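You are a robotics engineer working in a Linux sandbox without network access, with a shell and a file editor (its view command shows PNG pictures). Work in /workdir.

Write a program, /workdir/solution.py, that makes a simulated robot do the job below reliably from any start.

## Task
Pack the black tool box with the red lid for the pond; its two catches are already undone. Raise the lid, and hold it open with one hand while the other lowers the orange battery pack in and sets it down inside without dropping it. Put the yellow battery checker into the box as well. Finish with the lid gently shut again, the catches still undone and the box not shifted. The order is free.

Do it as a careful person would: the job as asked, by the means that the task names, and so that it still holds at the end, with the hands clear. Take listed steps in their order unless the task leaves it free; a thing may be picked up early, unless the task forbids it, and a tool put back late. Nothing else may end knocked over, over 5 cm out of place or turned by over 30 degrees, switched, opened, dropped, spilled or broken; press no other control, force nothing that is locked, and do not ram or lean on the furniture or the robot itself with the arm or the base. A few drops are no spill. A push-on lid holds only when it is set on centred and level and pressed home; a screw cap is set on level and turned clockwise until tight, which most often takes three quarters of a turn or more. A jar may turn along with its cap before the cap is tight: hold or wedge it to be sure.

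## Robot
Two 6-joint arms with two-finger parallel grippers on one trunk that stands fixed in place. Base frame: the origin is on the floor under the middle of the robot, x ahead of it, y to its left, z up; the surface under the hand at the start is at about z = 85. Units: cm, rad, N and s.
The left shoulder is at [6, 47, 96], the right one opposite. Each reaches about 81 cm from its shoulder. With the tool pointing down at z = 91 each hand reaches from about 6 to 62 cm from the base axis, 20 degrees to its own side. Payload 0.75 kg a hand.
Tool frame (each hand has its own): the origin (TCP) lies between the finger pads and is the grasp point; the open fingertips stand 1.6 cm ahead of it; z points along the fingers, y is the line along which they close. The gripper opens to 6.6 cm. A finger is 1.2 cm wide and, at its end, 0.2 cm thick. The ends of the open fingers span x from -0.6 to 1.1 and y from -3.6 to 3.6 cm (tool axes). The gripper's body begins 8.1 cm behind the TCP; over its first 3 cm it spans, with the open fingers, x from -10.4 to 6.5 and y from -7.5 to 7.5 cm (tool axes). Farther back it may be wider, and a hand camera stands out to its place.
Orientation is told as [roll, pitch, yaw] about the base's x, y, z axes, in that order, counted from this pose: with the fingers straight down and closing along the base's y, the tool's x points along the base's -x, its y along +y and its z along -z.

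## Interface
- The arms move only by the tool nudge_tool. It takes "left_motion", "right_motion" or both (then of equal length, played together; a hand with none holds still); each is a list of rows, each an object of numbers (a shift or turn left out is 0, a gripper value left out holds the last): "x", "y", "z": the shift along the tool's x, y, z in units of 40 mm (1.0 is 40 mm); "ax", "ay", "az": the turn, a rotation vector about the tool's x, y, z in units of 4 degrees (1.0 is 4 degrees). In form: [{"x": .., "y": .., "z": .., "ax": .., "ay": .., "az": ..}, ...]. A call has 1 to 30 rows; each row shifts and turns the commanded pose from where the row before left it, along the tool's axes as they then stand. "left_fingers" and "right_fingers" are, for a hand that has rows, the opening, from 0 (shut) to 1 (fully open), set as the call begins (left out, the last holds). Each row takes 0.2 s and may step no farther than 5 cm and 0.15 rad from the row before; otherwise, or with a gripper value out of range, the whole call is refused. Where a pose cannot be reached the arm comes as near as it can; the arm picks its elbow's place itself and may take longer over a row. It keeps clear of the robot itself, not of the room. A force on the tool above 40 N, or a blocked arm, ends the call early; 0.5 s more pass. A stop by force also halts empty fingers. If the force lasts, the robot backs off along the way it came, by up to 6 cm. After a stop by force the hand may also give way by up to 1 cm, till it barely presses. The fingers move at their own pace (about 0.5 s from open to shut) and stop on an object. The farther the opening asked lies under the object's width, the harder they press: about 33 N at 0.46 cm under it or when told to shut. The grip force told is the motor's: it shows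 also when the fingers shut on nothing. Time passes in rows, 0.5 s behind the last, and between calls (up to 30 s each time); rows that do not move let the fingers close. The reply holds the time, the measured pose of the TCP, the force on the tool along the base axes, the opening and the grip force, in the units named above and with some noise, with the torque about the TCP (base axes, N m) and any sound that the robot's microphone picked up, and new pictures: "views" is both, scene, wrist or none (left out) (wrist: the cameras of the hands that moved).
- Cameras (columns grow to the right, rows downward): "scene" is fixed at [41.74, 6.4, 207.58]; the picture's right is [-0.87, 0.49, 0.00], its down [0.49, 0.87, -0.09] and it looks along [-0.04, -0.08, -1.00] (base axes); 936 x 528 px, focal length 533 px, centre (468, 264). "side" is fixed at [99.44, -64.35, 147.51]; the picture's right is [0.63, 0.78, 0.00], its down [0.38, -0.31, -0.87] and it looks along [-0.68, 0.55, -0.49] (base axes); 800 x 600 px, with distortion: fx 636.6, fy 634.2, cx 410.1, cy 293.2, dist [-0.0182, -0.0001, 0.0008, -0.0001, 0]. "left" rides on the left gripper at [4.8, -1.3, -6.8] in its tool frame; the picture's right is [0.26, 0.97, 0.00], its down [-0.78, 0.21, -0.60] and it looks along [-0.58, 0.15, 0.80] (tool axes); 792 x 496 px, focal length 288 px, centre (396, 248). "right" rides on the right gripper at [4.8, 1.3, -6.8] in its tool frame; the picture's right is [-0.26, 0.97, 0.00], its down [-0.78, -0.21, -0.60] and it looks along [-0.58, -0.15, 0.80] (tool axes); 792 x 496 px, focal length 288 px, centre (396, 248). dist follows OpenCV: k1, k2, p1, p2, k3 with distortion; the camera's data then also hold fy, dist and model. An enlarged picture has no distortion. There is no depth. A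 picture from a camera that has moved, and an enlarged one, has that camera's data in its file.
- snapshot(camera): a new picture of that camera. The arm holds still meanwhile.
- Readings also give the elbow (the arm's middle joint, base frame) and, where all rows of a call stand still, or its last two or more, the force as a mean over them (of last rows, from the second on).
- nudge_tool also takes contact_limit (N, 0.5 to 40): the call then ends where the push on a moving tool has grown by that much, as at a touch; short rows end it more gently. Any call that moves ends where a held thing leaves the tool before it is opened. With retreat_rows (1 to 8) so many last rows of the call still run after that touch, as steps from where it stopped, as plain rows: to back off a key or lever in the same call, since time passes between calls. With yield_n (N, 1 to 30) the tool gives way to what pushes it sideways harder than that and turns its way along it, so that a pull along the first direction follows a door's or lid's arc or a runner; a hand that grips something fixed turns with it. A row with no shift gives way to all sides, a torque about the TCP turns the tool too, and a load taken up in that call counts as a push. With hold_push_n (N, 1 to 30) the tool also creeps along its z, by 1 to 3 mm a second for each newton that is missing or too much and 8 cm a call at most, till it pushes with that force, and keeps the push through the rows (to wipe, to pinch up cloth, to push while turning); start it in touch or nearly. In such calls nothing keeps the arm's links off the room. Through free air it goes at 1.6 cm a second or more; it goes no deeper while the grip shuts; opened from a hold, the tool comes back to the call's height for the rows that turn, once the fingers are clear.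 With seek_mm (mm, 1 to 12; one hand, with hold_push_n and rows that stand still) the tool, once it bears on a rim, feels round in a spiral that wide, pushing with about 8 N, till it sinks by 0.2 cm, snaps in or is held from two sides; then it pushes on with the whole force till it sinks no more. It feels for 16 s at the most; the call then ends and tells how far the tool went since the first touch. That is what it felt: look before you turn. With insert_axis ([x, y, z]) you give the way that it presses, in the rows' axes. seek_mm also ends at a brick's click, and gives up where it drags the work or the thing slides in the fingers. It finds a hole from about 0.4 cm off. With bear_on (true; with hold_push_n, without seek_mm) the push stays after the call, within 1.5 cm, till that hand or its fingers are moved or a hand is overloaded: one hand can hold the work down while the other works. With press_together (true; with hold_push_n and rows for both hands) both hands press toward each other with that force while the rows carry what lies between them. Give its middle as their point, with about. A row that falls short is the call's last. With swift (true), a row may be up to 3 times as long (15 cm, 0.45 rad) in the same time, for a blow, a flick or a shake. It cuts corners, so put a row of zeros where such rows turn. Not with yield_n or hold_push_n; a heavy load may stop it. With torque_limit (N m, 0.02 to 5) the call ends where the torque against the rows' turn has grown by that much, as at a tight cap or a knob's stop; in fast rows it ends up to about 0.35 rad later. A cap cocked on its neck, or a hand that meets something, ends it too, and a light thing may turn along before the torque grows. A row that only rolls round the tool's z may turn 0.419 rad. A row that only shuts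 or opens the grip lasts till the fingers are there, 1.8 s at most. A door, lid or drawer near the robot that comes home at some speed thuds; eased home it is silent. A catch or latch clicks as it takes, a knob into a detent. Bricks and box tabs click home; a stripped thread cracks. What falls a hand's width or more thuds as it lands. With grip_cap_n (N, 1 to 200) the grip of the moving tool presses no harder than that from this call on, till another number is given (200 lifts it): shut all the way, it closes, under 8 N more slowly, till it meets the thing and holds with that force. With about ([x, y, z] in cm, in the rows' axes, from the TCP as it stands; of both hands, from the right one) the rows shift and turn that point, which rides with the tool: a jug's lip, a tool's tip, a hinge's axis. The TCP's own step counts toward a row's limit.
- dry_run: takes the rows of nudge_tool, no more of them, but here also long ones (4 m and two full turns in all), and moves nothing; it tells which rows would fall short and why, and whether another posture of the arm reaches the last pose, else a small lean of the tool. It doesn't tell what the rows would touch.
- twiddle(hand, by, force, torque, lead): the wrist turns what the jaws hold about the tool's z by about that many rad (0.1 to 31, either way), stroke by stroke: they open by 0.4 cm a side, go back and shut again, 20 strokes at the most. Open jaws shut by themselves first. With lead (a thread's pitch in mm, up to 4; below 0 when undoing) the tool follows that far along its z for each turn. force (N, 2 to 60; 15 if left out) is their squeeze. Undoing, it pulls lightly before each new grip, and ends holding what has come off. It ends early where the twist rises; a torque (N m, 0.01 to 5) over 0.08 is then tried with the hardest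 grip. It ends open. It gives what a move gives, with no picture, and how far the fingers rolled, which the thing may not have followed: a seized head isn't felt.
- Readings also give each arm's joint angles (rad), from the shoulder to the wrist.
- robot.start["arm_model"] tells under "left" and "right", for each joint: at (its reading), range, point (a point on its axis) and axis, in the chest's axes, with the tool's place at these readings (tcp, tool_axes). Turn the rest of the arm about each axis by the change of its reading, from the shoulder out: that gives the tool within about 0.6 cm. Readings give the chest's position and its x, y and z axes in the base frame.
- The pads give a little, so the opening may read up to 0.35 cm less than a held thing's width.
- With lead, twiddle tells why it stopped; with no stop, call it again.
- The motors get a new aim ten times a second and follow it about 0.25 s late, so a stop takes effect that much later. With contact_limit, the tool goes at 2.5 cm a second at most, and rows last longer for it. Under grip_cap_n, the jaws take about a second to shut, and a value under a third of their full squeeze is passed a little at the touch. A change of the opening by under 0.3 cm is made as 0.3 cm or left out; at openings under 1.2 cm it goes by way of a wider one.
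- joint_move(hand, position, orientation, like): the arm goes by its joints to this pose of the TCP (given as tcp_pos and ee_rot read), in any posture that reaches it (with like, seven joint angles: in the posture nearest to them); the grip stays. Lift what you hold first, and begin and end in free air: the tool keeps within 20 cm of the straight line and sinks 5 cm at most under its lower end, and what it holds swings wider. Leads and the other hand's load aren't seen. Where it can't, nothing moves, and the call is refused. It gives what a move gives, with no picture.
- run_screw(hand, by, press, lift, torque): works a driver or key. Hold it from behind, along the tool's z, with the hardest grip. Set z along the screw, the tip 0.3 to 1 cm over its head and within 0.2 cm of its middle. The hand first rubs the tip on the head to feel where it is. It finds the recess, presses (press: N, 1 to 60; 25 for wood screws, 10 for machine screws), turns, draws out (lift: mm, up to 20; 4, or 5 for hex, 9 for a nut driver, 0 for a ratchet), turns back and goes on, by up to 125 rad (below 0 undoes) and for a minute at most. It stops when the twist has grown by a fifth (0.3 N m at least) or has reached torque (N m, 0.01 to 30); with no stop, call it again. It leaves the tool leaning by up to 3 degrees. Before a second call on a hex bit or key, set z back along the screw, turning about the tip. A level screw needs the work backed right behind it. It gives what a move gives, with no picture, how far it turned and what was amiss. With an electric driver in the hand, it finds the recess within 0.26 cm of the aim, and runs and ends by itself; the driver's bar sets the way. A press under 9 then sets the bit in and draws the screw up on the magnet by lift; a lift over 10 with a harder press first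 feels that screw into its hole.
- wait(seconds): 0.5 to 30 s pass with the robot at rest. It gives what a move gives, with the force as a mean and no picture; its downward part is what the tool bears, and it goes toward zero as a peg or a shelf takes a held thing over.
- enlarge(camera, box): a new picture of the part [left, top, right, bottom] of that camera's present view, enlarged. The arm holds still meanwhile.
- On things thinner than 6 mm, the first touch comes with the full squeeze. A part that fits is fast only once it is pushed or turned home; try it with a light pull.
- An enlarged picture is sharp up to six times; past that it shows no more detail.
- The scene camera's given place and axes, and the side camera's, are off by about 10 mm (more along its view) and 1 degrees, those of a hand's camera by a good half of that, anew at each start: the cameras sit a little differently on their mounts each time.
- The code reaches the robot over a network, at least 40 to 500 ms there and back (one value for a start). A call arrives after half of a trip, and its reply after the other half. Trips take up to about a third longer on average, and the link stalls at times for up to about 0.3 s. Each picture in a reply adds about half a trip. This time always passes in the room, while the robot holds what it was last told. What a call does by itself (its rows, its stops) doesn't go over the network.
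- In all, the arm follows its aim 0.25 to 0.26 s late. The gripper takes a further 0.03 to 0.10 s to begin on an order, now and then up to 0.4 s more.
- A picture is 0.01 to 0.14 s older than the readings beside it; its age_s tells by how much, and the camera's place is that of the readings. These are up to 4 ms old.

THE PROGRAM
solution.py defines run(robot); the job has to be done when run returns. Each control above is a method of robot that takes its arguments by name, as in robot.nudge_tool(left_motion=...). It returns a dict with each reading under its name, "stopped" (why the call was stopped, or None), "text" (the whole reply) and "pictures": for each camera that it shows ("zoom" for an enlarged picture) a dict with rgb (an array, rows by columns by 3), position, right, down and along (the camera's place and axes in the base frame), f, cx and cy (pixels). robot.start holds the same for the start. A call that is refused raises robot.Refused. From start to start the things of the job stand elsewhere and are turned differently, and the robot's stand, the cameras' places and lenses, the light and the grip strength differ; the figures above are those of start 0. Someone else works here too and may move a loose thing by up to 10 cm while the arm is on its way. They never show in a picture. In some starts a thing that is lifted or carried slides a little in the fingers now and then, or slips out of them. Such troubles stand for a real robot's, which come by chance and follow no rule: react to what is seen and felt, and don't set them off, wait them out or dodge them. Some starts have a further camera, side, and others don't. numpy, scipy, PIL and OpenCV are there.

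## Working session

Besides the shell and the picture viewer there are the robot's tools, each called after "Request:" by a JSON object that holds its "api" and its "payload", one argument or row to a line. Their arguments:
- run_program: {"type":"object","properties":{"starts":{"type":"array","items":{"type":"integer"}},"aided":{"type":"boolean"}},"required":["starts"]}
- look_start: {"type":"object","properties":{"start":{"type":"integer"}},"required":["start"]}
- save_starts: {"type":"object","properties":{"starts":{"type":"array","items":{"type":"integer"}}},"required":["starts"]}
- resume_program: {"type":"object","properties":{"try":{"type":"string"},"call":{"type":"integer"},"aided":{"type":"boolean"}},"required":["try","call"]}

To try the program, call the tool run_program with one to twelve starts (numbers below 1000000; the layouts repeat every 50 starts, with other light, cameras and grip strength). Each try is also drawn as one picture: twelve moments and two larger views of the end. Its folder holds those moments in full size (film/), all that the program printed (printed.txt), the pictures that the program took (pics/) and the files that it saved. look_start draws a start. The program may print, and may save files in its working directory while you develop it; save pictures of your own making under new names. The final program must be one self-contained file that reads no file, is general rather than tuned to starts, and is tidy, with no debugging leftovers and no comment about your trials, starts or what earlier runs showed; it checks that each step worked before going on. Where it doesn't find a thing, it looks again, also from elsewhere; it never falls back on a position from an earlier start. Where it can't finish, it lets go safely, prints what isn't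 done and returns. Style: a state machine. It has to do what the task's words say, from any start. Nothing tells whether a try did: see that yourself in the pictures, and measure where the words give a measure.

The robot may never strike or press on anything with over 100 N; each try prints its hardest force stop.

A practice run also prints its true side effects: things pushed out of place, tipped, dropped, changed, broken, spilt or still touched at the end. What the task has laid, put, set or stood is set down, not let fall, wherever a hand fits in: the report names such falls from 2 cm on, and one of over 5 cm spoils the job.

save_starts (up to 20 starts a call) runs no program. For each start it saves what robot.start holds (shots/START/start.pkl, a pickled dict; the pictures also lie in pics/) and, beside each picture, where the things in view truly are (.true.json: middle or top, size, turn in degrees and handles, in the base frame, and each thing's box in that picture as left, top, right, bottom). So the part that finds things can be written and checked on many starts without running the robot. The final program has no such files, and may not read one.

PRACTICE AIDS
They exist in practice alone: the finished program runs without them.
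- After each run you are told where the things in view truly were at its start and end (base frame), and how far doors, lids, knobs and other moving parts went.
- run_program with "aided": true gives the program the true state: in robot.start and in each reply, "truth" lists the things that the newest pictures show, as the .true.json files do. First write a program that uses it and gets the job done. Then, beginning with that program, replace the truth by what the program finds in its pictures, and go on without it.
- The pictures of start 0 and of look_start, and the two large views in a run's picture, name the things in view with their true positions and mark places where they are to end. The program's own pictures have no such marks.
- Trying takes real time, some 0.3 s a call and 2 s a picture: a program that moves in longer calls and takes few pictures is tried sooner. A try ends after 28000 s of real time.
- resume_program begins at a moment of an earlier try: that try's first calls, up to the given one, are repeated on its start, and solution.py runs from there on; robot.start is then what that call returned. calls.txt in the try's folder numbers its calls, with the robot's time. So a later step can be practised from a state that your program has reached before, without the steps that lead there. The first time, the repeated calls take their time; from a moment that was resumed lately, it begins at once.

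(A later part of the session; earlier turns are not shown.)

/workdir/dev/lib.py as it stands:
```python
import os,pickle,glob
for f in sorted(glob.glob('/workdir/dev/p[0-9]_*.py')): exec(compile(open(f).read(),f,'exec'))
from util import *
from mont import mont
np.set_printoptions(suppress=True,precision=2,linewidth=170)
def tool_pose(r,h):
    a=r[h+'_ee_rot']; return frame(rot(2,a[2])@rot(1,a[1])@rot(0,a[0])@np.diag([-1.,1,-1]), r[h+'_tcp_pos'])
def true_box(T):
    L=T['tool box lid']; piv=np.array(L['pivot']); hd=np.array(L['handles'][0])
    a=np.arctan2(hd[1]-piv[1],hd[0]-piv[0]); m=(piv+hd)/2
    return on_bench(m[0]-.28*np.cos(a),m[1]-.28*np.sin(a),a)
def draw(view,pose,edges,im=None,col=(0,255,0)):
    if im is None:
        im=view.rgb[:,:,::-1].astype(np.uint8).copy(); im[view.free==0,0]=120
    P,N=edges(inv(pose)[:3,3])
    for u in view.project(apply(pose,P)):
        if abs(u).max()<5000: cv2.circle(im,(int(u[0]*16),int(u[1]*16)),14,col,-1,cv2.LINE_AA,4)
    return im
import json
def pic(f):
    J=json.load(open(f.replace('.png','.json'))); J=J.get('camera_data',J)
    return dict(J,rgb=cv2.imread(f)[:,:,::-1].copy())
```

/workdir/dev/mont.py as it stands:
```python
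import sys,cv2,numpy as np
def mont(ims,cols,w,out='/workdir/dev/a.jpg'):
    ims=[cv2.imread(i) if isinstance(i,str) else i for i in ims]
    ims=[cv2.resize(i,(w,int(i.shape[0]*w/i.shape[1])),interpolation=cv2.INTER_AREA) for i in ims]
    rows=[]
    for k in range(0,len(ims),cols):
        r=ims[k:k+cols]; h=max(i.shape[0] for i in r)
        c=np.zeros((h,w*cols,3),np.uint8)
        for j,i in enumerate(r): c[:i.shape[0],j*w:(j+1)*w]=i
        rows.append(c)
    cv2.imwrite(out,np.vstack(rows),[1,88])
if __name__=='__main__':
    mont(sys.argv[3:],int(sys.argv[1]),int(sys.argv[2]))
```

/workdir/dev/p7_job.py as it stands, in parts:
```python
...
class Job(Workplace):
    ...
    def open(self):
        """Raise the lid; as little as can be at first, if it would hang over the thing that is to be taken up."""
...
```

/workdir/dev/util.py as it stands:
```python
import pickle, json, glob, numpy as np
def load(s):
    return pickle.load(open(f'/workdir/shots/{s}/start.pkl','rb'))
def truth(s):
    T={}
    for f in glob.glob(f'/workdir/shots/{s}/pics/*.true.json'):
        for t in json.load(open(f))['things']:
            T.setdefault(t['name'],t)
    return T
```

Request:
{"api": "run_program", "payload": {
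  "starts": [7,13,36,30,35,38],
  "aided": true
}}

```text
start 7: the program ran to its end; ended at 536 s after 253 calls; force stops 0; side effects: none; picture: runs/018_start7/film.png
truly, at the start (base frame, cm): tool box lid middle [44.0, -2.5, 101.7], turned to -0.0 degrees (shut 0.0, open 105.0); radio battery pack middle [54.6, -28.6, 87.5], turned -6.0 degrees; tool box middle [43.8, -2.5, 91.1], turned -106.0 degrees; battery checker middle [48.0, 27.3, 86.5], turned 20.0 degrees; vice jaw middle [33.0, -67.0, 92.0], slid to 0.0 (shut 0.0, open 8.0); vice screw bar middle [25.5, -67.0, 89.6], turned to 0.0 degrees (shut 0.0, open 200.0); left tool box catch middle [35.1, 11.7, 93.7], turned to 100.0 degrees (shut 0.0, open 100.0); right tool box catch middle [28.8, -9.8, 93.7], turned to 100.0 degrees (shut 0.0, open 100.0)
truly, at the end (base frame, cm): tool box lid middle [43.9, -2.7, 101.7], turned to -0.0 degrees (shut 0.0, open 105.0); radio battery pack middle [45.2, -9.6, 87.9], turned 16.0 degrees; tool box middle [43.7, -2.6, 91.1], turned -106.0 degrees; battery checker middle [49.3, 7.6, 86.9], turned -152.0 degrees; vice jaw middle [33.0, -67.0, 92.0], slid to 0.0 (shut 0.0, open 8.0); vice screw bar middle [25.5, -67.0, 89.6], turned to 0.0 degrees (shut 0.0, open 200.0); left tool box catch middle [35.0, 11.6, 93.7], turned to 100.0 degrees (shut 0.0, open 100.0); right tool box catch middle [28.7, -9.9, 93.7], turned to 100.0 degrees (shut 0.0, open 100.0)
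truly, parts that move: tool box lid turns from 0 (shut) to 105 (open) degrees: -0 at the start, -0 to 82.5 on the way, -0 at the end; vice jaw slides from 0 (shut) to 80 (open) mm: 0 at the start, 0 to 0 on the way, 0 at the end; vice screw bar turns from 0 (shut) to 200 (open) degrees: 0 at the start, 0 to 0 on the way, 0 at the end; left tool box catch turns from 0 (shut) to 100 (open) degrees: 100 at the start, 100 to 100 on the way, 100 at the end; right tool box catch turns from 0 (shut) to 100 (open) degrees: 100 at the start, 100 to 100 on the way, 100 at the end; tray power lead turns from 0 (shut) to -25 (open) degrees: 0 at the start, 0 to 0 on the way, 0 at the end; rudder servo wheel turns from 0 (shut) to 45 (open) degrees: 0 at the start, 0 to 0 on the way, 0 at the end; plane servo wheel turns from 0 (shut) to 45 (open) degrees: -0 at the start, -0 to -0 on the way, -0 at the end
Setback: the pack isn't where it was
The box is packed and shut.

start 13: the program ran to its end; ended at 585 s after 284 calls; force stops 1, the hardest at 40 N; side effects: none; picture: runs/018_start13/film.png
truly, at the start (base frame, cm): tool box lid middle [39.4, -18.1, 101.7], turned to -0.0 degrees (shut 0.0, open 105.0); radio battery pack middle [44.6, -41.8, 87.5], turned -137.0 degrees; tool box middle [39.4, -17.9, 91.1], turned 174.0 degrees; battery checker middle [31.7, 18.9, 86.5], turned 120.0 degrees; vice jaw middle [23.0, -72.0, 92.0], slid to 0.0 (shut 0.0, open 8.0); hull end cap middle [53.5, 50.0, 85.8], turned -90.0 degrees; vice screw bar middle [15.5, -72.0, 89.6], turned to 0.0 degrees (shut 0.0, open 200.0); deck hatch plate middle [55.0, -46.0, 85.3], turned -90.0 degrees; brass nut middle [55.2, -59.6, 86.6], turned 2.0 degrees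; rudder push rod middle [64.6, 38.4, 95.9], slid to -0.0 (shut 0.0, open 0.7); steel parts dish middle [55.0, -63.0, 87.1], turned -90.0 degrees; brass nut middle [57.2, -60.0, 86.6], turned -90.0 degrees; port drive shaft middle [65.2, 44.6, 92.8], turned to -0.0 degrees (shut 0.0, open 360.0); brass nut middle [58.4, -61.8, 86.6], turned -67.0 degrees; rudder servo wheel middle [60.8, 24.3, 95.4], turned to 0.0 degrees (shut 0.0, open 45.0); plane push rod middle [67.8, 38.3, 95.8], slid to -0.0 (shut 0.0, open 0.7)
truly, at the end (base frame, cm): tool box lid middle [39.4, -18.8, 101.7], turned to -0.0 degrees (shut 0.0, open 105.0); radio battery pack middle [33.0, -22.0, 87.9], turned -63.0 degrees; tool box middle [39.4, -18.6, 91.1], turned 173.0 degrees; battery checker middle [28.8, -15.7, 86.9], turned 118.0 degrees; vice jaw middle [23.0, -72.0, 92.0], slid to 0.0 (shut 0.0, open 8.0); hull end cap middle [53.5, 50.0, 85.8], turned -90.0 degrees; vice screw bar middle [15.5, -72.0, 89.6], turned to 0.0 degrees (shut 0.0, open 200.0); deck hatch plate middle [55.0, -46.0, 85.3], turned -90.0 degrees; brass nut middle [55.2, -59.6, 86.6], turned 2.0 degrees; rudder push rod middle [64.6, 38.4, 95.9], slid to -0.0 (shut 0.0, open 0.7); steel parts dish middle [55.0, -63.0, 87.1], turned -90.0 degrees; brass nut middle [57.2, -60.0, 86.6], turned -90.0 degrees; port drive shaft middle [65.2, 44.6, 92.8], turned to -0.0 degrees (shut 0.0, open 360.0); brass nut middle [58.4, -61.8, 86.6], turned -67.0 degrees; rudder servo wheel middle [60.8, 24.3, 95.4], turned to 0.0 degrees (shut 0.0, open 45.0); plane push rod middle [67.8, 38.3, 95.8], slid to -0.0 (shut 0.0, open 0.7)
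truly, parts that move: tool box lid turns from 0 (shut) to 105 (open) degrees: -0 at the start, -0 to 89.5 on the way, -0 at the end; vice jaw slides from 0 (shut) to 80 (open) mm: 0 at the start, 0 to 0 on the way, 0 at the end; vice screw bar turns from 0 (shut) to 200 (open) degrees: 0 at the start, 0 to 0 on the way, 0 at the end; rudder push rod slides from 0 (shut) to 7 (open) mm: -0 at the start, -0 to -0 on the way, -0 at the end; port drive shaft turns from 0 (shut) to 360 (open) degrees: -0 at the start, -0 to -0 on the way, -0 at the end; rudder servo wheel turns from 0 (shut) to 45 (open) degrees: 0 at the start, 0 to 0 on the way, 0 at the end; plane push rod slides from 0 (shut) to 7 (open) mm: -0 at the start, -0 to -0 on the way, -0 at the end; right tool box catch turns from 0 (shut) to 100 (open) degrees: 100 at the start, 100 to 100 on the way, 100 at the end
Setback: stopped in row 2 (left hand): the force on the tool passed its limit at 40 N (the readings are from after the stop); the commanded pose is now the measured one
Setback: no place on the lid that both arms reach
Setback: no place on the lid that both arms reach
Setback: no place on the lid that both arms reach
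Setback: no place on the lid that both arms reach
Setback: no place on the lid that both arms reach
Setback: no place on the lid that both arms reach
Setback: no place on the lid that both arms reach
Setback: no place on the lid that both arms reach
Setback: no place on the lid that both arms reach
Setback: no place on the lid that both arms reach
Not done: the checker isn't in the box

start 36: the program ran to its end; ended at 456 s after 209 calls; force stops 0; side effects: none; picture: runs/018_start36/film.png
truly, at the start (base frame, cm): tool box lid middle [38.2, -3.9, 101.7], turned to -0.0 degrees (shut 0.0, open 105.0); radio battery pack middle [43.8, -33.0, 87.5], turned -177.0 degrees; tool box middle [38.0, -3.9, 91.1], turned -86.0 degrees; battery checker middle [26.8, 22.8, 86.5], turned 8.0 degrees; vice jaw middle [23.0, -72.0, 92.0], slid to 0.0 (shut 0.0, open 8.0); hull end cap middle [53.5, 50.0, 85.8], turned -90.0 degrees; right tool box catch middle [26.5, -16.0, 93.7], turned to 100.0 degrees (shut 0.0, open 100.0); vice screw bar middle [15.5, -72.0, 89.6], turned to 0.0 degrees (shut 0.0, open 200.0); deck hatch plate middle [55.0, -46.0, 85.3], turned -90.0 degrees; brass nut middle [55.2, -59.6, 86.6], turned 2.0 degrees; rudder push rod middle [64.6, 38.4, 95.9], slid to -0.0 (shut 0.0, open 0.7); steel parts dish middle [55.0, -63.0, 87.1], turned -90.0 degrees; brass nut middle [57.2, -60.0, 86.6], turned -90.0 degrees; port drive shaft middle [65.2, 44.6, 92.8], turned to -0.0 degrees (shut 0.0, open 360.0); brass nut middle [58.4, -61.8, 86.6], turned -67.0 degrees; plane push rod middle [67.8, 38.3, 95.8], slid to -0.0 (shut 0.0, open 0.7)
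truly, at the end (base frame, cm): tool box lid middle [38.2, -3.8, 101.7], turned to -0.0 degrees (shut 0.0, open 105.0); radio battery pack middle [42.5, -13.7, 87.9], turned 154.0 degrees; tool box middle [38.0, -3.8, 91.1], turned -86.0 degrees; battery checker middle [35.0, -2.8, 86.9], turned -122.0 degrees; vice jaw middle [23.0, -72.0, 92.0], slid to 0.0 (shut 0.0, open 8.0); right tool box catch middle [26.4, -15.9, 93.7], turned to 100.0 degrees (shut 0.0, open 100.0); hull end cap middle [53.5, 50.0, 85.8], turned -90.0 degrees; vice screw bar middle [15.5, -72.0, 89.6], turned to 0.0 degrees (shut 0.0, open 200.0); deck hatch plate middle [55.0, -46.0, 85.3], turned -90.0 degrees; brass nut middle [55.2, -59.6, 86.6], turned 2.0 degrees; steel parts dish middle [55.0, -63.0, 87.1], turned -90.0 degrees; brass nut middle [57.2, -60.0, 86.6], turned -90.0 degrees; brass nut middle [58.4, -61.8, 86.6], turned -67.0 degrees; brass nut middle [58.0, -64.1, 86.6], turned -21.0 degrees; brass nut middle [57.6, -66.0, 86.6], turned -44.0 degrees; tray power lead middle [56.2, 20.5, 92.1], turned to 0.0 degrees (shut 0.0, open -25.0)
truly, parts that move: tool box lid turns from 0 (shut) to 105 (open) degrees: -0 at the start, -0 to 91.2 on the way, -0 at the end; vice jaw slides from 0 (shut) to 80 (open) mm: 0 at the start, 0 to 0 on the way, 0 at the end; right tool box catch turns from 0 (shut) to 100 (open) degrees: 100 at the start, 100 to 100 on the way, 100 at the end; vice screw bar turns from 0 (shut) to 200 (open) degrees: 0 at the start, 0 to 0 on the way, 0 at the end; rudder push rod slides from 0 (shut) to 7 (open) mm: -0 at the start, -0 to -0 on the way, -0 at the end; port drive shaft turns from 0 (shut) to 360 (open) degrees: -0 at the start, -0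 to -0 on the way, -0 at the end; plane push rod slides from 0 (shut) to 7 (open) mm: -0 at the start, -0 to -0 on the way, -0 at the end; left tool box catch turns from 0 (shut) to 100 (open) degrees: 100 at the start, 100 to 100 on the way, 100 at the end
The box is packed and shut.

start 30: the program ran to its end; ended at 447 s after 211 calls; force stops 0; side effects: none; picture: runs/018_start30/film.png
truly, at the start (base frame, cm): tool box lid middle [47.1, -2.7, 101.7], turned to -0.0 degrees (shut 0.0, open 105.0); radio battery pack middle [54.2, -48.2, 87.5], turned 119.0 degrees; tool box middle [46.9, -2.8, 91.1], turned -80.0 degrees; battery checker middle [54.6, 29.1, 86.5], turned 11.0 degrees; vice jaw middle [33.0, -77.0, 92.0], slid to 0.0 (shut 0.0, open 8.0); right tool box catch middle [36.6, -15.9, 93.7], turned to 100.0 degrees (shut 0.0, open 100.0); vice screw bar middle [25.5, -77.0, 89.6], turned to 0.0 degrees (shut 0.0, open 200.0)
truly, at the end (base frame, cm): tool box lid middle [46.8, -2.7, 101.7], turned to -0.0 degrees (shut 0.0, open 105.0); radio battery pack middle [49.9, -2.9, 87.9], turned -131.0 degrees; tool box middle [46.6, -2.7, 91.1], turned -80.0 degrees; battery checker middle [46.8, 6.3, 86.9], turned -42.0 degrees; right tool box catch middle [36.4, -15.9, 93.7], turned to 100.0 degrees (shut 0.0, open 100.0); vice jaw middle [33.0, -77.0, 92.0], slid to 0.0 (shut 0.0, open 8.0); vice screw bar middle [25.5, -77.0, 89.6], turned to 0.0 degrees (shut 0.0, open 200.0)
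truly, parts that move: tool box lid turns from 0 (shut) to 105 (open) degrees: -0 at the start, -0 to 81.4 on the way, -0 at the end; vice jaw slides from 0 (shut) to 80 (open) mm: 0 at the start, 0 to 0 on the way, 0 at the end; right tool box catch turns from 0 (shut) to 100 (open) degrees: 100 at the start, 100 to 100 on the way, 100 at the end; vice screw bar turns from 0 (shut) to 200 (open) degrees: 0 at the start, 0 to 0 on the way, 0 at the end; left tool box catch turns from 0 (shut) to 100 (open) degrees: 100 at the start, 100 to 100 on the way, 100 at the end; tray power lead turns from 0 (shut) to -25 (open) degrees: 0 at the start, 0 to 0 on the way, 0 at the end; rudder servo wheel turns from 0 (shut) to 45 (open) degrees: 0 at the start, 0 to 0 on the way, 0 at the end; plane servo wheel turns from 0 (shut) to 45 (open) degrees: -0 at the start, -0 to -0 on the way, -0 at the end
The box is packed and shut.

start 35: the program ran to its end; ended at 443 s after 222 calls; force stops 0; side effects: none; picture: runs/018_start35/film.png
truly, at the start (base frame, cm): tool box lid middle [40.8, -5.0, 101.7], turned to -0.0 degrees (shut 0.0, open 105.0); radio battery pack middle [46.3, -34.6, 87.5], turned -167.0 degrees; tool box middle [40.6, -5.0, 91.1], turned -90.0 degrees; battery checker middle [36.0, 36.1, 86.5], turned 143.0 degrees; vice jaw middle [23.0, -72.0, 92.0], slid to 0.0 (shut 0.0, open 8.0); right tool box catch middle [28.2, -16.2, 93.7], turned to 100.0 degrees (shut 0.0, open 100.0); hull end cap middle [53.5, 50.0, 85.8], turned -90.0 degrees; vice screw bar middle [15.5, -72.0, 89.6], turned to 0.0 degrees (shut 0.0, open 200.0); deck hatch plate middle [55.0, -46.0, 85.3], turned -90.0 degrees; brass nut middle [55.2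, -59.6, 86.6], turned 2.0 degrees; rudder push rod middle [64.6, 38.4, 95.9], slid to -0.0 (shut 0.0, open 0.7); steel parts dish middle [55.0, -63.0, 87.1], turned -90.0 degrees; brass nut middle [57.2, -60.0, 86.6], turned -90.0 degrees; port drive shaft middle [65.2, 44.6, 92.8], turned to -0.0 degrees (shut 0.0, open 360.0); rudder servo wheel middle [60.8, 24.3, 95.4], turned to 0.0 degrees (shut 0.0, open 45.0); brass nut middle [58.4, -61.8, 86.6], turned -67.0 degrees
truly, at the end (base frame, cm): tool box lid middle [40.7, -4.8, 101.7], turned to -0.0 degrees (shut 0.0, open 105.0); radio battery pack middle [44.4, -10.8, 87.9], turned -148.0 degrees; tool box middle [40.5, -4.8, 91.1], turned -90.0 degrees; battery checker middle [43.1, 2.1, 86.9], turned 147.0 degrees; vice jaw middle [23.0, -72.0, 92.0], slid to 0.0 (shut 0.0, open 8.0); right tool box catch middle [28.2, -16.1, 93.7], turned to 100.0 degrees (shut 0.0, open 100.0); hull end cap middle [53.5, 50.0, 85.8], turned -90.0 degrees; vice screw bar middle [15.5, -72.0, 89.6], turned to 0.0 degrees (shut 0.0, open 200.0); deck hatch plate middle [55.0, -46.0, 85.3], turned -90.0 degrees; brass nut middle [55.2, -59.6, 86.6], turned 2.0 degrees; rudder push rod middle [64.6, 38.4, 95.9], slid to -0.0 (shut 0.0, open 0.7); steel parts dish middle [55.0, -63.0, 87.1], turned -90.0 degrees; brass nut middle [57.2, -60.0, 86.6], turned -90.0 degrees; port drive shaft middle [65.2, 44.6, 92.8], turned to -0.0 degrees (shut 0.0, open 360.0); rudder servo wheel middle [60.8, 24.3, 95.4], turned to 0.0 degrees (shut 0.0, open 45.0); brass nut middle [58.4, -61.8, 86.6], turned -67.0 degrees
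truly, parts that move: tool box lid turns from 0 (shut) to 105 (open) degrees: -0 at the start, -0 to 90.7 on the way, -0 at the end; vice jaw slides from 0 (shut) to 80 (open) mm: 0 at the start, 0 to 0 on the way, 0 at the end; right tool box catch turns from 0 (shut) to 100 (open) degrees: 100 at the start, 100 to 100 on the way, 100 at the end; vice screw bar turns from 0 (shut) to 200 (open) degrees: 0 at the start, 0 to 0 on the way, 0 at the end; rudder push rod slides from 0 (shut) to 7 (open) mm: -0 at the start, -0 to -0 on the way, -0 at the end; port drive shaft turns from 0 (shut) to 360 (open) degrees: -0 at the start, -0 to -0 on the way, -0 at the end; rudder servo wheel turns from 0 (shut) to 45 (open) degrees: 0 at the start, 0 to 0 on the way, 0 at the end; left tool box catch turns from 0 (shut) to 100 (open) degrees: 100 at the start, 100 to 100 on the way, 100 at the end
Setback: the checker isn't where it was
The box is packed and shut.

start 38: the program ran to its end; ended at 512 s after 291 calls; force stops 0; side effects: none; picture: runs/018_start38/film.png
truly, at the start (base frame, cm): tool box lid middle [48.0, -3.3, 101.7], turned to -0.0 degrees (shut 0.0, open 105.0); radio battery pack middle [30.9, -26.1, 87.5], turned 108.0 degrees; tool box middle [47.8, -3.3, 91.1], turned -94.0 degrees; battery checker middle [36.8, 30.7, 86.5], turned -42.0 degrees; vice jaw middle [28.0, -67.0, 92.0], slid to 0.0 (shut 0.0, open 8.0); vice screw bar middle [20.5, -67.0, 89.6], turned to 0.0 degrees (shut 0.0, open 200.0); right tool box catch middle [34.7, -13.6, 93.7], turned to 100.0 degrees (shut 0.0, open 100.0); hull end cap middle [58.5, 55.0, 85.8], turned -90.0 degrees; brass nut middle [60.2, -54.6, 86.6], turned 2.0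 degrees; deck hatch plate middle [60.0, -41.0, 85.3], turned -90.0 degrees; steel parts dish middle [60.0, -58.0, 87.1], turned -90.0 degrees; brass nut middle [62.2, -55.0, 86.6], turned -90.0 degrees; rudder push rod middle [69.6, 43.4, 95.9], slid to -0.0 (shut 0.0, open 0.7); left tool box catch middle [36.3, 8.8, 93.7], turned to 100.0 degrees (shut 0.0, open 100.0); tray power lead middle [61.2, 25.5, 92.1], turned to 0.0 degrees (shut 0.0, open -25.0); rudder servo wheel middle [65.8, 29.3, 95.4], turned to 0.0 degrees (shut 0.0, open 45.0)
truly, at the end (base frame, cm): tool box lid middle [49.0, -3.8, 101.7], turned to -0.0 degrees (shut 0.0, open 105.0); radio battery pack middle [53.3, -3.2, 87.9], turned 32.0 degrees; tool box middle [48.8, -3.8, 91.1], turned -94.0 degrees; battery checker middle [50.6, 5.2, 86.9], turned -54.0 degrees; vice jaw middle [28.0, -67.0, 92.0], slid to 0.0 (shut 0.0, open 8.0); vice screw bar middle [20.5, -67.0, 89.6], turned to 0.0 degrees (shut 0.0, open 200.0); right tool box catch middle [35.7, -14.1, 93.7], turned to 100.0 degrees (shut 0.0, open 100.0); hull end cap middle [58.5, 55.0, 85.8], turned -90.0 degrees; brass nut middle [60.2, -54.6, 86.6], turned 2.0 degrees; deck hatch plate middle [60.0, -41.0, 85.3], turned -90.0 degrees; steel parts dish middle [60.0, -58.0, 87.1], turned -90.0 degrees; brass nut middle [62.2, -55.0, 86.6], turned -90.0 degrees; rudder push rod middle [69.6, 43.4, 95.9], slid to -0.0 (shut 0.0, open 0.7); tray power lead middle [61.2, 25.5, 92.1], turned to 0.0 degrees (shut 0.0, open -25.0); rudder servo wheel middle [65.8, 29.3, 95.4], turned to 0.0 degrees (shut 0.0, open 45.0); left tool box catch middle [37.3, 8.3, 93.7], turned to 100.0 degrees (shut 0.0, open 100.0)
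truly, parts that move: tool box lid turns from 0 (shut) to 105 (open) degrees: -0 at the start, -0 to 90.7 on the way, -0 at the end; vice jaw slides from 0 (shut) to 80 (open) mm: 0 at the start, 0 to 0 on the way, 0 at the end; vice screw bar turns from 0 (shut) to 200 (open) degrees: 0 at the start, 0 to 0 on the way, 0 at the end; right tool box catch turns from 0 (shut) to 100 (open) degrees: 100 at the start, 100 to 100 on the way, 100 at the end; rudder push rod slides from 0 (shut) to 7 (open) mm: -0 at the start, -0 to -0 on the way, -0 at the end; left tool box catch turns from 0 (shut) to 100 (open) degrees: 100 at the start, 100 to 100 on the way, 100 at the end; tray power lead turns from 0 (shut) to -25 (open) degrees: 0 at the start, 0 to 0 on the way, 0 at the end; rudder servo wheel turns from 0 (shut) to 45 (open) degrees: 0 at the start, 0 to 0 on the way, 0 at the end
Setback: the pack isn't where it was
Setback: the left hand missed the lid's lip
The box is packed and shut.
```

```bash
cd /workdir/dev && python3 summ.py 018; grep -v '^      fit' ../runs/018_start13/log.txt | cut -c1-220 | head -70
```

```text
018_start7 | r+lip, l+front, MV78, MV79, !#82 the pack isn't where it was, r+side, c↓85.5@82(t1), l+front, p↓85.4@80(t1), r+lip | maxshift 0.6 liderr 1.0 end -0.0 -0.2 -0.1 0.0 badfits 1 calls 253 pics 70 real 735 cpu 56 | The box is packed and shut.
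018_start13 | r+bar, p↓102.8@-0(t2), r+bar, p↓85.7@78(t0), c↓85.3@89(t0), STOP 186  stopped in row 2 (left hand): the force on the tool passed it, !#186 stopped in row 2 (left hand): the force on the tool passed its limit at 40 N (the readings are from after the stop); the commanded pose is now the measured one, HEARD 213, !#221 no place on the lid that both arms reach, !#225 no place on the lid that both arms reach, !#228 no place on the lid that both arms reach, !#231 no place on the lid that both arms reach, !#234 no place on the lid that both arms reach, !#237 no place on the lid that both arms reach, !#240 no place on the lid that both arms reach, !#243 no place on the lid that both arms reach, !#246 no place on the lid that both arms reach, !#249 no place on the lid that both arms reach, r+bar | maxshift 7.0 liderr 1.0 end -0.0 -0.1 -0.71 -0.6 badfits 18 calls 284 pics 77 real 762 cpu 126 | Not done: the checker isn't in the box
018_start30 | r+lip, l+side, p↓85.5@81(t0), r+front, c↓85.2@80(t0), l+lip | maxshift 0.5 liderr 1.3 end -0.0 -0.2 0.0 0.0 badfits 3 calls 211 pics 62 real 630 cpu 48 | The box is packed and shut.
018_start35 | r+lip, l+side, p↓85.4@80(t1), r+side, MV131, MV132, MV133, !#133 the checker isn't where it was, c↓85.3@91(t0), l+lip | maxshift 0.6 liderr 0.9 end -0.0 -0.1 0.09 0.6 badfits 1 calls 222 pics 64 real 636 cpu 53 | The box is packed and shut.
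018_start36 | r+lip, l+side, p↓85.6@80(t1), r+side, c↓85.7@91(t0), l+lip | maxshift 0.7 liderr 1.1 end -0.0 -0.1 0.2 0.0 badfits 5 calls 209 pics 63 real 609 cpu 46 | The box is packed and shut.
018_start38 | r+lip, l+side, MV77, MV78, !#81 the pack isn't where it was, p↓85.3@79(t0), r+side, c↓86.0@90(t0), !#226 the left hand missed the lid's lip, l+lip | maxshift 4.7 liderr 6.9 end -0.0 1.0 -0.4 0.0 badfits 1 calls 291 pics 65 real 767 cpu 57 | The box is packed and shut.
#21 survey box [ 39.56 -18.34   1.46] true [ 39.37 -18.31   1.46] off [-1.  -0.3 -0.2  1.6 -1.1  2.6] [ 0.8  0.4  0.5 -3.5  0.2  3.2] [lid -0.0 shift [0. 0.] 0.0]
#21 choose find  [lid -0.0 shift [0. 0.] 0.0]
#23 see_thing False h5.1 L0.0 pack bel [ 44.92 -41.6 ] 50 true [44.6, -41.8, 87.5] -137.0 tilt 0 foot 85.0 [lid -0.0 shift [0. 0.] 0.0]
#24 see_thing True h5.1 L0.0 pack bel [ 44.65 -42.27] 43 true [44.6, -41.8, 87.5] -137.0 tilt 0 foot 85.0 [lid -0.0 shift [0. 0.] 0.0]
#24 choose find  [lid -0.0 shift [0. 0.] 0.0]
#26 see_thing True h2.2 L0.0 checker bel [32.43 18.5 ] 120 true [31.7, 18.9, 86.5] 120.0 tilt 0 foot 85.0 [lid -0.0 shift [0. 0.] 0.0]
      stow plan 80 tilt 14 gap -0.98 [ 5.21 15.16]
      stow plan 90 tilt 14 gap -0.98 [ 5.21 15.16]
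      stow plan 100 tilt 14 gap -0.98 [ 5.21 15.16]
#26 choose make_room  [lid -0.0 shift [0. 0.] 0.0]
      stow plan 80 tilt 14 gap -0.98 [ 5.21 15.16]
      stow plan 90 tilt 14 gap -0.98 [ 5.21 15.16]
      stow plan 100 tilt 14 gap -0.98 [ 5.21 15.16]
      stow plan 80 tilt 25 gap -1.3 [ 3.66 15.92]
      stow plan 90 tilt 25 gap -1.3 [ 3.66 15.92]
      stow plan 100 tilt 25 gap -1.3 [ 3.66 15.92]
      stow plan 80 tilt 34 gap -0.95 [ 2.84 15.11]
      stow plan 90 tilt 34 gap -0.95 [ 2.84 15.11]
      stow plan 100 tilt 34 gap -0.95 [ 2.84 15.11]
      stow plan 80 tilt 27 gap -1.32 [ 3.8  15.98]
      stow plan 90 tilt 27 gap -1.32 [ 3.8  15.98]
      stow plan 100 tilt 27 gap -1.32 [ 3.8  15.98]
      stow plan 80 tilt -21 gap -0.58 [ 0.38 13.48]
      stow plan 80 tilt 34 gap 1.8 [-2.98  7.22]
      stow plan 90 tilt 34 gap 1.8 [-2.98  7.22]
      stow plan 100 tilt 34 gap 1.8 [-2.98  7.22]
      stow plan 80 tilt 33 gap 1.47 [-2.9   8.42]
      stow plan 90 tilt 33 gap 1.47 [-2.9   8.42]
      stow plan 100 tilt 33 gap 1.47 [-2.9   8.42]
      stow plan 80 tilt 29 gap -1.78 [ 5.74 15.29]
      stow plan 90 tilt 29 gap -1.78 [ 5.74 15.29]
      stow plan 100 tilt 29 gap -1.78 [ 5.74 15.29]
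      stow plan 80 tilt -38 gap -1.33 [ 7.   16.71]
      stow plan 90 tilt -38 gap -1.33 [ 7.   16.71]
      stow plan 100 tilt -38 gap -1.33 [ 7.   16.71]
      stow plan 80 tilt -24 gap -0.49 [ 1.25 12.12]
      stow plan 90 tilt -20 gap -0.35 [ 0.53 13.32]
      stow plan 100 tilt 40 gap 0.46 [-1.42  8.2 ]
      stow plan 80 tilt 32 gap 2.28 [-3.58  7.69]
      stow plan 90 tilt 26 gap 2.33 [-2.16  6.57]
      stow plan 100 tilt 26 gap 2.33 [-2.16  6.57]
      stow plan 80 tilt 28 gap 1.73 [-2.82  7.34]
      stow plan 90 tilt 27 gap 1.81 [-2.86  7.7 ]
      stow plan 100 tilt 27 gap 1.81 [-2.86  7.7 ]
#36 pinch r+bar w 1.77 err [-0.06 -0.07  0.03] [lid -0.0 shift [ 0.  -0.1] 0.0]
#40 turn_lid r+bar 10 w 1.77 bel lid 9.7 shift [-0.03 -0.23] -0.4 [lid 9.8 shift [ 0.   -0.31] -0.6]
#44 turn_lid r+bar 7 w 1.77 bel lid 7.2 shift [-0.02  0.8 ] -0.2 [lid 7.3 shift [0.   2.89] -0.6]
#46 turn_lid r+bar 7 w 1.77 bel lid 7.5 shift [-0.05  0.08] 0.9 [lid 7.7 shift [-0.02  4.41] 0.6]
#48 turn_lid r+bar 7 w 1.77 bel lid 6.4 shift [-0.07 -0.13] 0.9 [lid 6.4 shift [-0.02  6.31] 0.6]
#54 ease_home r+bar w 1.77 bel lid 0.5 shift [0.03 0.49] 0.6 [lid -0.0 shift [-0.    6.91] 0.6]
#58 unpinch r+bar bel lid 0.2 shift [0.03 0.48] 0.6 [lid -0.0 shift [-0.    6.91] 0.6]
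#58 draw_box 6.5 bel lid 0.2 shift [0.03 0.48] 0.6 [lid -0.0 shift [-0.    6.91] 0.6]
      stow plan 80 tilt -19 gap -0.61 [ 0.06 14.28]
      stow plan 90 tilt -19 gap -0.38 [ 0.27 13.45]
      stow plan 100 tilt 40 gap 0.47 [-2.71  8.22]
      stow plan 80 tilt 32 gap 2.27 [-3.57  7.69]
      stow plan 90 tilt 36 gap 2.13 [-3.57  7.92]
      stow plan 100 tilt 36 gap 2.13 [-3.57  7.92]
      stow plan 80 tilt 27 gap 1.73 [-2.9   7.67]
      stow plan 90 tilt 30 gap 1.74 [-2.86  6.33]
      stow plan 100 tilt 30 gap 1.74 [-2.86  6.33]
#58 choose pass_over pack left r+bar 80 [lid -0.0 shift [-0.    6.91] 0.6]
      stow plan 80 tilt 32 gap 2.27 [-3.57  7.69]
#60 see_thing True h5.1 L0.0 pack bel [ 44.4 -42.2] 43 true [44.6, -41.8, 87.5] -137.0 tilt 0 foot 85.0 [lid -0.0 shift [-0.    6.91] 0.6]
#63 see_thing True h5.1 L0.0 pack bel [ 44.4  -42.11] 43 true [44.6, -41.8, 87.5] -137.0 tilt 0 foot 85.0 [lid -0.0 shift [-0.    6.91] 0.6]
#68 see_load [-0.1   0.14] -4 true tilt 0 [lid -0.0 shift [-0.    6.91] 0.6]
#71 see_load [-0.1   0.15] -4 true tilt 1 [lid -0.0 shift [-0.    6.91] 0.6]
#71 pick True right tilt -15 w 2.76 pack bel [-0.1   0.15] -4 true [43.4, -42.9, 95.5] -137.0 tilt 1 foot 92.9 [lid -0.0 shift [-0.    6.91] 0.6]
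#76 see_load [-0.16  0.23] -4 true tilt 1 [lid -0.0 shift [-0.    6.91] 0.6]
#78 leave z 102.83 pack bel [27.85 -7.04] -81 true [28.1, -6.8, 105.5] -81.0 tilt 2 foot 102.9 [lid -0.0 shift [-0.    6.91] 0.6]
```

```bash
cd /workdir/dev && grep -v '^      fit' ../runs/018_start38/log.txt | grep -v 'stow plan' | cut -c1-200
```

```text
#20 survey box [48.64 -3.77  3.08] true [48.28 -3.36  3.07] off [ 1.2 -0.7  0.2 -2.2 -0.1 -0.4] [-0.9 -0.2  0.3  0.5 -0.2 -0.6] [lid -0.0 shift [0. 0.] 0.0]
#20 choose find  [lid -0.0 shift [0. 0.] 0.0]
#22 see_thing False h5.1 L0.0 pack bel [ 31.25 -26.77] 110 true [30.9, -26.1, 87.5] 108.0 tilt 0 foot 85.0 [lid -0.0 shift [0. 0.] 0.0]
#23 see_thing True h5.1 L0.0 pack bel [ 30.88 -26.  ] 107 true [30.9, -26.1, 87.5] 108.0 tilt 0 foot 85.0 [lid -0.0 shift [0. 0.] 0.0]
#23 choose find  [lid -0.0 shift [0. 0.] 0.0]
#25 see_thing True h2.2 L0.0 checker bel [36.98 30.7 ] 138 true [36.8, 30.7, 86.5] -42.0 tilt 0 foot 85.0 [lid -0.0 shift [0. 0.] 0.0]
#25 choose open pack right l+side 80 [lid -0.0 shift [0. 0.] 0.0]
#36 pinch r+lip w 0.77 err [ 0.12  0.21 -0.02] [lid 0.4 shift [0.6 0. ] 0.0]
#41 turn_lid r+lip 20 w 0.77 bel lid 19.3 shift [ 0.68 -0.18] 0.4 [lid 20.1 shift [ 0.69 -0.2 ] 0.6]
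#47 turn_lid r+lip 40 w 0.77 bel lid 42.0 shift [-0.44  0.16] -0.5 [lid 41.3 shift [-0.19  0.1 ] -0.6]
#59 pinch l+side w 0.38 err [ 0.02  0.13 -0.01] [lid 41.3 shift [-0.29  0.2 ] -0.6]
#63 unpinch r+lip bel lid 42.0 shift [-0.53  0.19] -0.5 [lid 41.4 shift [-0.29  0.2 ] -0.6]
#69 turn_lid l+side 61 w 0.38 bel lid 60.7 shift [-0.24 -0.31] -0.8 [lid 60.4 shift [ 0.02 -0.29] -1.1]
#74 turn_lid l+side 80 w 0.38 bel lid 79.1 shift [-0.03 -0.18] -0.6 [lid 79.3 shift [ 0.01 -0.3 ] -0.6]
#76 see_thing True h5.1 L0.0 pack bel [ 31.07 -25.82] 107 true [30.9, -26.1, 87.5] 108.0 tilt 0 foot 85.0 [lid 79.3 shift [ 0.01 -0.3 ] -0.6]
   MOVED 77 radio battery pack [30.9, -26.1, 87.5] 108.0 -> [36.7, -30.1, 87.5] 111.0
   MOVED 78 radio battery pack [36.7, -30.1, 87.5] 111.0 -> [37.0, -30.3, 87.5] 111.0
#80 see_thing True h5.1 L0.0 pack bel [ 37.2  -30.05] 109 true [37.0, -30.3, 87.5] 111.0 tilt 0 foot 85.0 [lid 79.3 shift [ 0.01 -0.3 ] -0.6]
#81 pick False right tilt 40 w 6.58 pack bel [ 37.2  -30.05] 109 true [37.0, -30.3, 87.5] 111.0 tilt 0 foot 85.0 [lid 79.3 shift [ 0.01 -0.3 ] -0.6]
#81 setback the pack isn't where it was -> choose [lid 79.3 shift [ 0.01 -0.3 ] -0.6]
#81 choose open pack right l+side 80 [lid 79.3 shift [ 0.01 -0.3 ] -0.6]
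#83 see_thing True h5.1 L0.0 pack bel [ 37.06 -30.05] 110 true [37.0, -30.3, 87.5] 111.0 tilt 0 foot 85.0 [lid 79.3 shift [ 0.01 -0.3 ] -0.6]
#85 see_thing True h5.1 L0.0 pack bel [ 37.08 -30.12] 110 true [37.0, -30.3, 87.5] 111.0 tilt 0 foot 85.0 [lid 79.3 shift [ 0.01 -0.2 ] -0.6]
#88 see_load [-0.01  0.13] -1 true tilt 0 [lid 79.3 shift [ 0.01 -0.2 ] -0.6]
#91 see_load [-0.02  0.21] -1 true tilt 1 [lid 79.3 shift [ 0.01 -0.2 ] -0.6]
#91 pick True right tilt 26 w 2.76 pack bel [-0.02  0.21] -1 true [37.7, -32.7, 95.1] 111.0 tilt 1 foot 92.5 [lid 79.3 shift [ 0.01 -0.2 ] -0.6]
#103 see_load [0.  0.2] -2 true tilt 1 [lid 79.3 shift [ 0.01 -0.2 ] -0.6]
#105 leave z 85.33 pack bel [52.41 -3.02] 31 true [52.2, -3.1, 87.9] 32.0 tilt 0 foot 85.4 [lid 79.3 shift [ 0.01 -0.2 ] -0.6]
#114 see_thing False h5.1 L0.4 pack bel [52.41 -3.02] 31 true [52.2, -3.1, 87.9] 32.0 tilt 0 foot 85.4 [lid 79.3 shift [ 0.01 -0.2 ] -0.6]
#116 see_thing True h5.1 L0.4 pack bel [52.52 -3.35] 32 true [52.2, -3.1, 87.9] 32.0 tilt 0 foot 85.4 [lid 79.3 shift [ 0.01 -0.2 ] -0.6]
#116 choose open checker left r+side 90 [lid 79.3 shift [ 0.01 -0.2 ] -0.6]
#126 pinch r+side w 0.38 err [0.03 0.03 0.13] [lid 79.7 shift [ 0.1 -0.2] 0.0]
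#131 unpinch l+side bel lid 79.5 shift [ 0.11 -0.27] 0.4 [lid 79.7 shift [ 0.1 -0.2] 0.0]
#137 turn_lid r+side 90 w 0.38 bel lid 90.8 shift [-0.07 -0.23] -0.1 [lid 90.7 shift [ 0.  -0.2] 0.0]
#139 see_thing True h2.2 L0.0 checker bel [37.08 30.73] 138 true [36.8, 30.7, 86.5] -42.0 tilt 0 foot 85.0 [lid 90.5 shift [ 0.  -0.2] 0.0]
#144 see_thing True h2.2 L0.0 checker bel [37.1  30.74] 138 true [36.8, 30.7, 86.5] -42.0 tilt 0 foot 85.0 [lid 90.5 shift [ 0.  -0.2] 0.0]
#150 see_load [-0.67 -0.07] -1 true tilt 0 [lid 90.4 shift [-0.1 -0.2] 0.0]
#163 see_load [-0.68 -0.08] -1 true tilt 2 [lid 90.4 shift [-0.1 -0.2] 0.0]
#163 pick True left tilt 12 w 5.11 checker bel [-0.68 -0.08] -1 true [36.7, 31.4, 95.0] -42.0 tilt 2 foot 93.4 [lid 90.4 shift [-0.1 -0.2] 0.0]
#173 see_load [-0.86  0.06] -1 true tilt 1 [lid 90.4 shift [-0.09 -0.1 ] -0.6]
#178 leave z 86.00 checker bel [50.02  5.54] -54 true [49.6, 5.3, 87.3] -54.0 tilt 0 foot 85.8 [lid 90.4 shift [-0.09 -0.1 ] -0.6]
#190 see_thing True h2.2 L0.4 checker bel [49.9   5.67] 125 true [49.6, 5.4, 86.9] -54.0 tilt 0 foot 85.4 [lid 90.3 shift [-0.09 -0.1 ] -0.6]
#190 choose shut  [lid 90.3 shift [-0.09 -0.1 ] -0.6]
#197 turn_lid r+side 65 w 0.38 bel lid 65.4 shift [0.12 0.18] 0.1 [lid 66.2 shift [0.  0.2] 0.0]
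#203 turn_lid r+side 40 w 0.38 bel lid 38.9 shift [0.08 0.16] 0.8 [lid 38.3 shift [0.29 0.2 ] 0.6]
#226 pinch RAISES the left hand missed the lid's lip
#226 shut RAISES the left hand missed the lid's lip
#226 setback the left hand missed the lid's lip -> recover [lid 39.6 shift [ 1.76 -0.96] -3.5]
#241 recover choose state 1086 bel lid 39.7 shift [ 1.55 -0.97] -3.4 [lid 39.4 shift [ 1.76 -0.96] -3.5]
#241 choose shut  [lid 39.4 shift [ 1.76 -0.96] -3.5]
#264 pinch l+lip w 0.8 err [0.44 0.06 0.75] [lid 37.7 shift [ 3.05 -1.03] -6.4]
#267 unpinch r+side bel lid 40.1 shift [ 2.68 -0.55] -4.7 [lid 33.2 shift [ 4.65 -0.73] -6.4]
#274 turn_lid l+lip 24 w 0.77 bel lid 19.6 shift [-0.62 -0.94] 0.5 [lid 20.8 shift [-0.71 -0.9 ] 0.6]
#279 turn_lid l+lip 7 w 0.77 bel lid 8.1 shift [-0.05 -0.36] -0.8 [lid 8.3 shift [-0.08 -0.29] -1.1]
#285 ease_home l+lip w 0.8 bel lid -0.1 shift [ 0.88 -0.42] 0.0 [lid -0.0 shift [ 0.8 -0.4] 0.0]
#289 unpinch l+lip bel lid -0.2 shift [ 1.04 -0.46] 0.1 [lid -0.0 shift [ 1.  -0.4] 0.0]
#291 shut bel lid -0.3 shift [ 1.04 -0.46] 0.1 [lid -0.0 shift [ 1.  -0.4] 0.0]
calls 291 pics 65 real 767 cpu 57
```

```bash
cd /workdir/dev && awk '/^#203/,/^#274/' ../runs/018_start38/log.txt | cut -c1-200; ls ../runs/018_start38/ | grep fit_2; python3 - <<'E'
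from lib import *
D=pickle.load(open('../runs/018_start38/data.pkl','rb'))
for n,h,q0,cmd,q1,_,l in D:
    if 204<=n<=226 or 242<=n<=264: print(n,h[0],len(cmd),np.degrees(cmd[-1]).round(1),np.degrees(q1-cmd[-1]).round(1))
E
```

```text
#203 turn_lid r+side 40 w 0.38 bel lid 38.9 shift [0.08 0.16] 0.8 [lid 38.3 shift [0.29 0.2 ] 0.6]
      fit 211 True 192 0.81 [ 0.  0. -0.] [-0.  0. -0.]
      fit 212 True 111 0.97 [0.2 0.7 0.1] [-0.3  0.   0.3]
      fit 219 True 117 0.82 [ 0.   0.1 -0.1] [ 0.1 -0.   0.2]
#226 pinch RAISES the left hand missed the lid's lip
#226 shut RAISES the left hand missed the lid's lip
#226 setback the left hand missed the lid's lip -> recover [lid 39.6 shift [ 1.76 -0.96] -3.5]
      fit 240 True 226 0.92 [-2.7  0.3 -3.2] [-1.2  0.6  0.9]
      fit 240 True 226 0.92 [-2.7  0.4 -3.2] [-1.3  0.6  0.9]
#241 recover choose state 1086 bel lid 39.7 shift [ 1.55 -0.97] -3.4 [lid 39.4 shift [ 1.76 -0.96] -3.5]
#241 choose shut  [lid 39.4 shift [ 1.76 -0.96] -3.5]
      fit 249 True 197 0.83 [ 0.  0. -0.] [-0.  0.  0.]
      fit 250 True 106 0.94 [0.2 0.4 0.1] [-0.2 -0.1  0.2]
      fit 257 True 126 0.86 [ 0.   0.3 -0.1] [-0.1  0.   0.1]
#264 pinch l+lip w 0.8 err [0.44 0.06 0.75] [lid 37.7 shift [ 3.05 -1.03] -6.4]
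      fit 267 True 106 0.46 [-0.9 -0.7 -1. ] [-0.6 -0.7  0.8]
#267 unpinch r+side bel lid 40.1 shift [ 2.68 -0.55] -4.7 [lid 33.2 shift [ 4.65 -0.73] -6.4]
      fit 274 True 190 0.81 [0.2 3.9 0.5] [-0.4  1.  -0.9]
#274 turn_lid l+lip 24 w 0.77 bel lid 19.6 shift [-0.62 -0.94] 0.5 [lid 20.8 shift [-0.71 -0.9 ] 0.6]
fit_203_45.jpg
fit_211_46.jpg
fit_212_47.jpg
fit_219_48.jpg
fit_240_49.jpg
fit_240_50.jpg
fit_249_51.jpg
fit_250_52.jpg
fit_257_53.jpg
fit_267_54.jpg
fit_274_55.jpg
fit_279_56.jpg
fit_285_57.jpg
fit_289_58.jpg
fit_291_59.jpg
205 l 28 [-68.4  20.9  58.2  40.9  64.7  27.3] [-0.9 -2.   7.1  4.1 -4.6 -4.3]
206 l 1 [-67.5  22.9  55.7  37.6  67.2  30.9] [-0.7 -1.9  6.9  3.5 -4.7 -3.5]
207 l 1 [-67.7  22.7  55.7  37.6  67.2  30.9] [-0.9 -1.8  7.1  3.7 -4.7 -3.5]
208 l 1 [-67.6  22.6  55.7  37.6  67.2  30.9] [-1.  -1.8  7.2  3.8 -4.7 -3.7]
209 l 1 [-67.5  22.6  55.7  37.6  67.2  30.9] [-0.8 -1.8  7.2  3.8 -4.7 -3.7]
210 l 1 [-67.6  22.6  55.7  37.6  67.2  30.9] [-0.8 -1.9  7.2  3.5 -4.7 -3.3]
213 l 3 [-65.5  26.2  54.   37.8  64.3  31.1] [-1.3 -2.1  7.4  3.4 -4.4 -3.9]
214 l 1 [-65.1  26.4  54.   37.7  64.3  31.1] [-1.5 -2.   7.   3.3 -4.7 -3.5]
215 l 1 [-64.9  26.3  54.   37.8  64.3  31.1] [-1.7 -1.9  6.9  3.2 -4.7 -3.4]
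216 l 1 [-64.7  26.3  54.   38.   64.3  31.1] [-1.7 -1.9  6.9  3.  -4.9 -4. ]
217 l 1 [-64.6  26.2  54.   38.1  64.3  31.1] [-1.8 -1.8  7.   2.9 -5.  -3.9]
218 l 1 [-64.6  26.2  54.   38.2  64.3  31.2] [-1.8 -1.8  7.   2.9 -5.  -3.8]
220 l 4 [-63.2  28.6  52.2  37.7  62.9  31.9] [-1.3 -2.   6.9  2.9 -4.3 -3.7]
221 l 1 [-63.7  28.7  52.2  37.7  62.9  31.9] [-0.9 -1.9  6.6  3.  -4.1 -3.7]
222 l 1 [-64.1  28.6  52.2  37.6  62.9  31.9] [-0.5 -1.8  6.6  3.2 -4.1 -3.9]
223 l 1 [-64.5  28.5  52.2  37.4  62.9  31.9] [-0.6 -1.6  6.6  3.6 -4.9 -3.5]
224 l 1 [-64.4  28.4  52.2  37.2  62.9  31.9] [-0.7 -1.6  6.9  3.9 -5.  -3.6]
225 l 1 [-64.3  28.3  52.2  37.2  62.9  31.9] [-0.6 -1.5  6.8  3.9 -5.1 -3.6]
243 l 28 [-64.9  22.7  55.   34.5  62.1  36.3] [-0.9 -2.5  7.8  3.9 -5.2 -3.6]
244 l 1 [-64.3  24.8  52.4  31.9  64.7  38.9] [-0.7 -2.2  7.3  3.5 -5.  -3.2]
245 l 1 [-64.4  24.5  52.4  31.9  64.7  38.7] [-0.8 -1.9  7.2  3.5 -5.  -3.3]
246 l 1 [-64.3  24.2  52.4  31.9  64.7  38.7] [-0.8 -1.8  7.2  3.3 -4.9 -3.2]
247 l 1 [-64.3  24.1  52.4  32.1  64.7  38.6] [-0.7 -1.8  7.2  3.2 -4.9 -3.1]
248 l 1 [-64.4  24.   52.4  32.1  64.7  38.5] [-0.8 -2.2  7.4  3.6 -5.1 -3.2]
251 l 3 [-62.6  28.   49.9  31.8  62.4  39.1] [-1.  -2.6  7.2  3.3 -4.9 -3.2]
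252 l 1 [-62.3  28.9  49.9  31.7  62.4  39.2] [-0.6 -2.7  7.2  3.5 -6.  -3.1]
253 l 1 [-62.7  29.   49.9  31.6  62.4  39.2] [-0.2 -2.6  6.8  3.6 -5.5 -3. ]
254 l 1 [-63.1  28.8  49.9  31.6  62.4  39.1] [ 0.  -2.4  7.   4.  -5.6 -3.4]
255 l 1 [-63.4  28.6  49.9  31.6  62.4  39.4] [ 0.1 -2.2  7.   4.3 -5.6 -3.6]
256 l 1 [-63.4  28.5  49.9  31.6  62.4  39.5] [ 0.1 -2.2  7.1  4.3 -5.6 -3.5]
258 l 3 [-62.3  31.3  47.7  31.2  61.1  40.1] [-0.9 -3.2  7.   3.9 -4.9 -3.3]
259 l 1 [-61.4  32.3  47.7  31.2  61.1  40. ] [-1.7 -3.7  6.3  3.6 -5.  -2.7]
260 l 1 [-60.6  32.5  47.7  31.2  61.1  39.4] [-2.3 -3.8  6.2  3.5 -5.2 -2.5]
261 l 1 [-59.9  32.5  47.7  31.2  61.1  39.2] [-2.6 -3.7  6.2  3.5 -5.6 -2.6]
262 l 1 [-59.7  32.5  47.7  31.2  61.1  39.3] [-2.9 -3.7  5.9  3.2 -5.3 -2.6]
263 l 1 [-59.4  32.5  47.7  31.4  61.1  39.3] [-2.7 -3.5  5.8  3.1 -5.5 -2.3]
```

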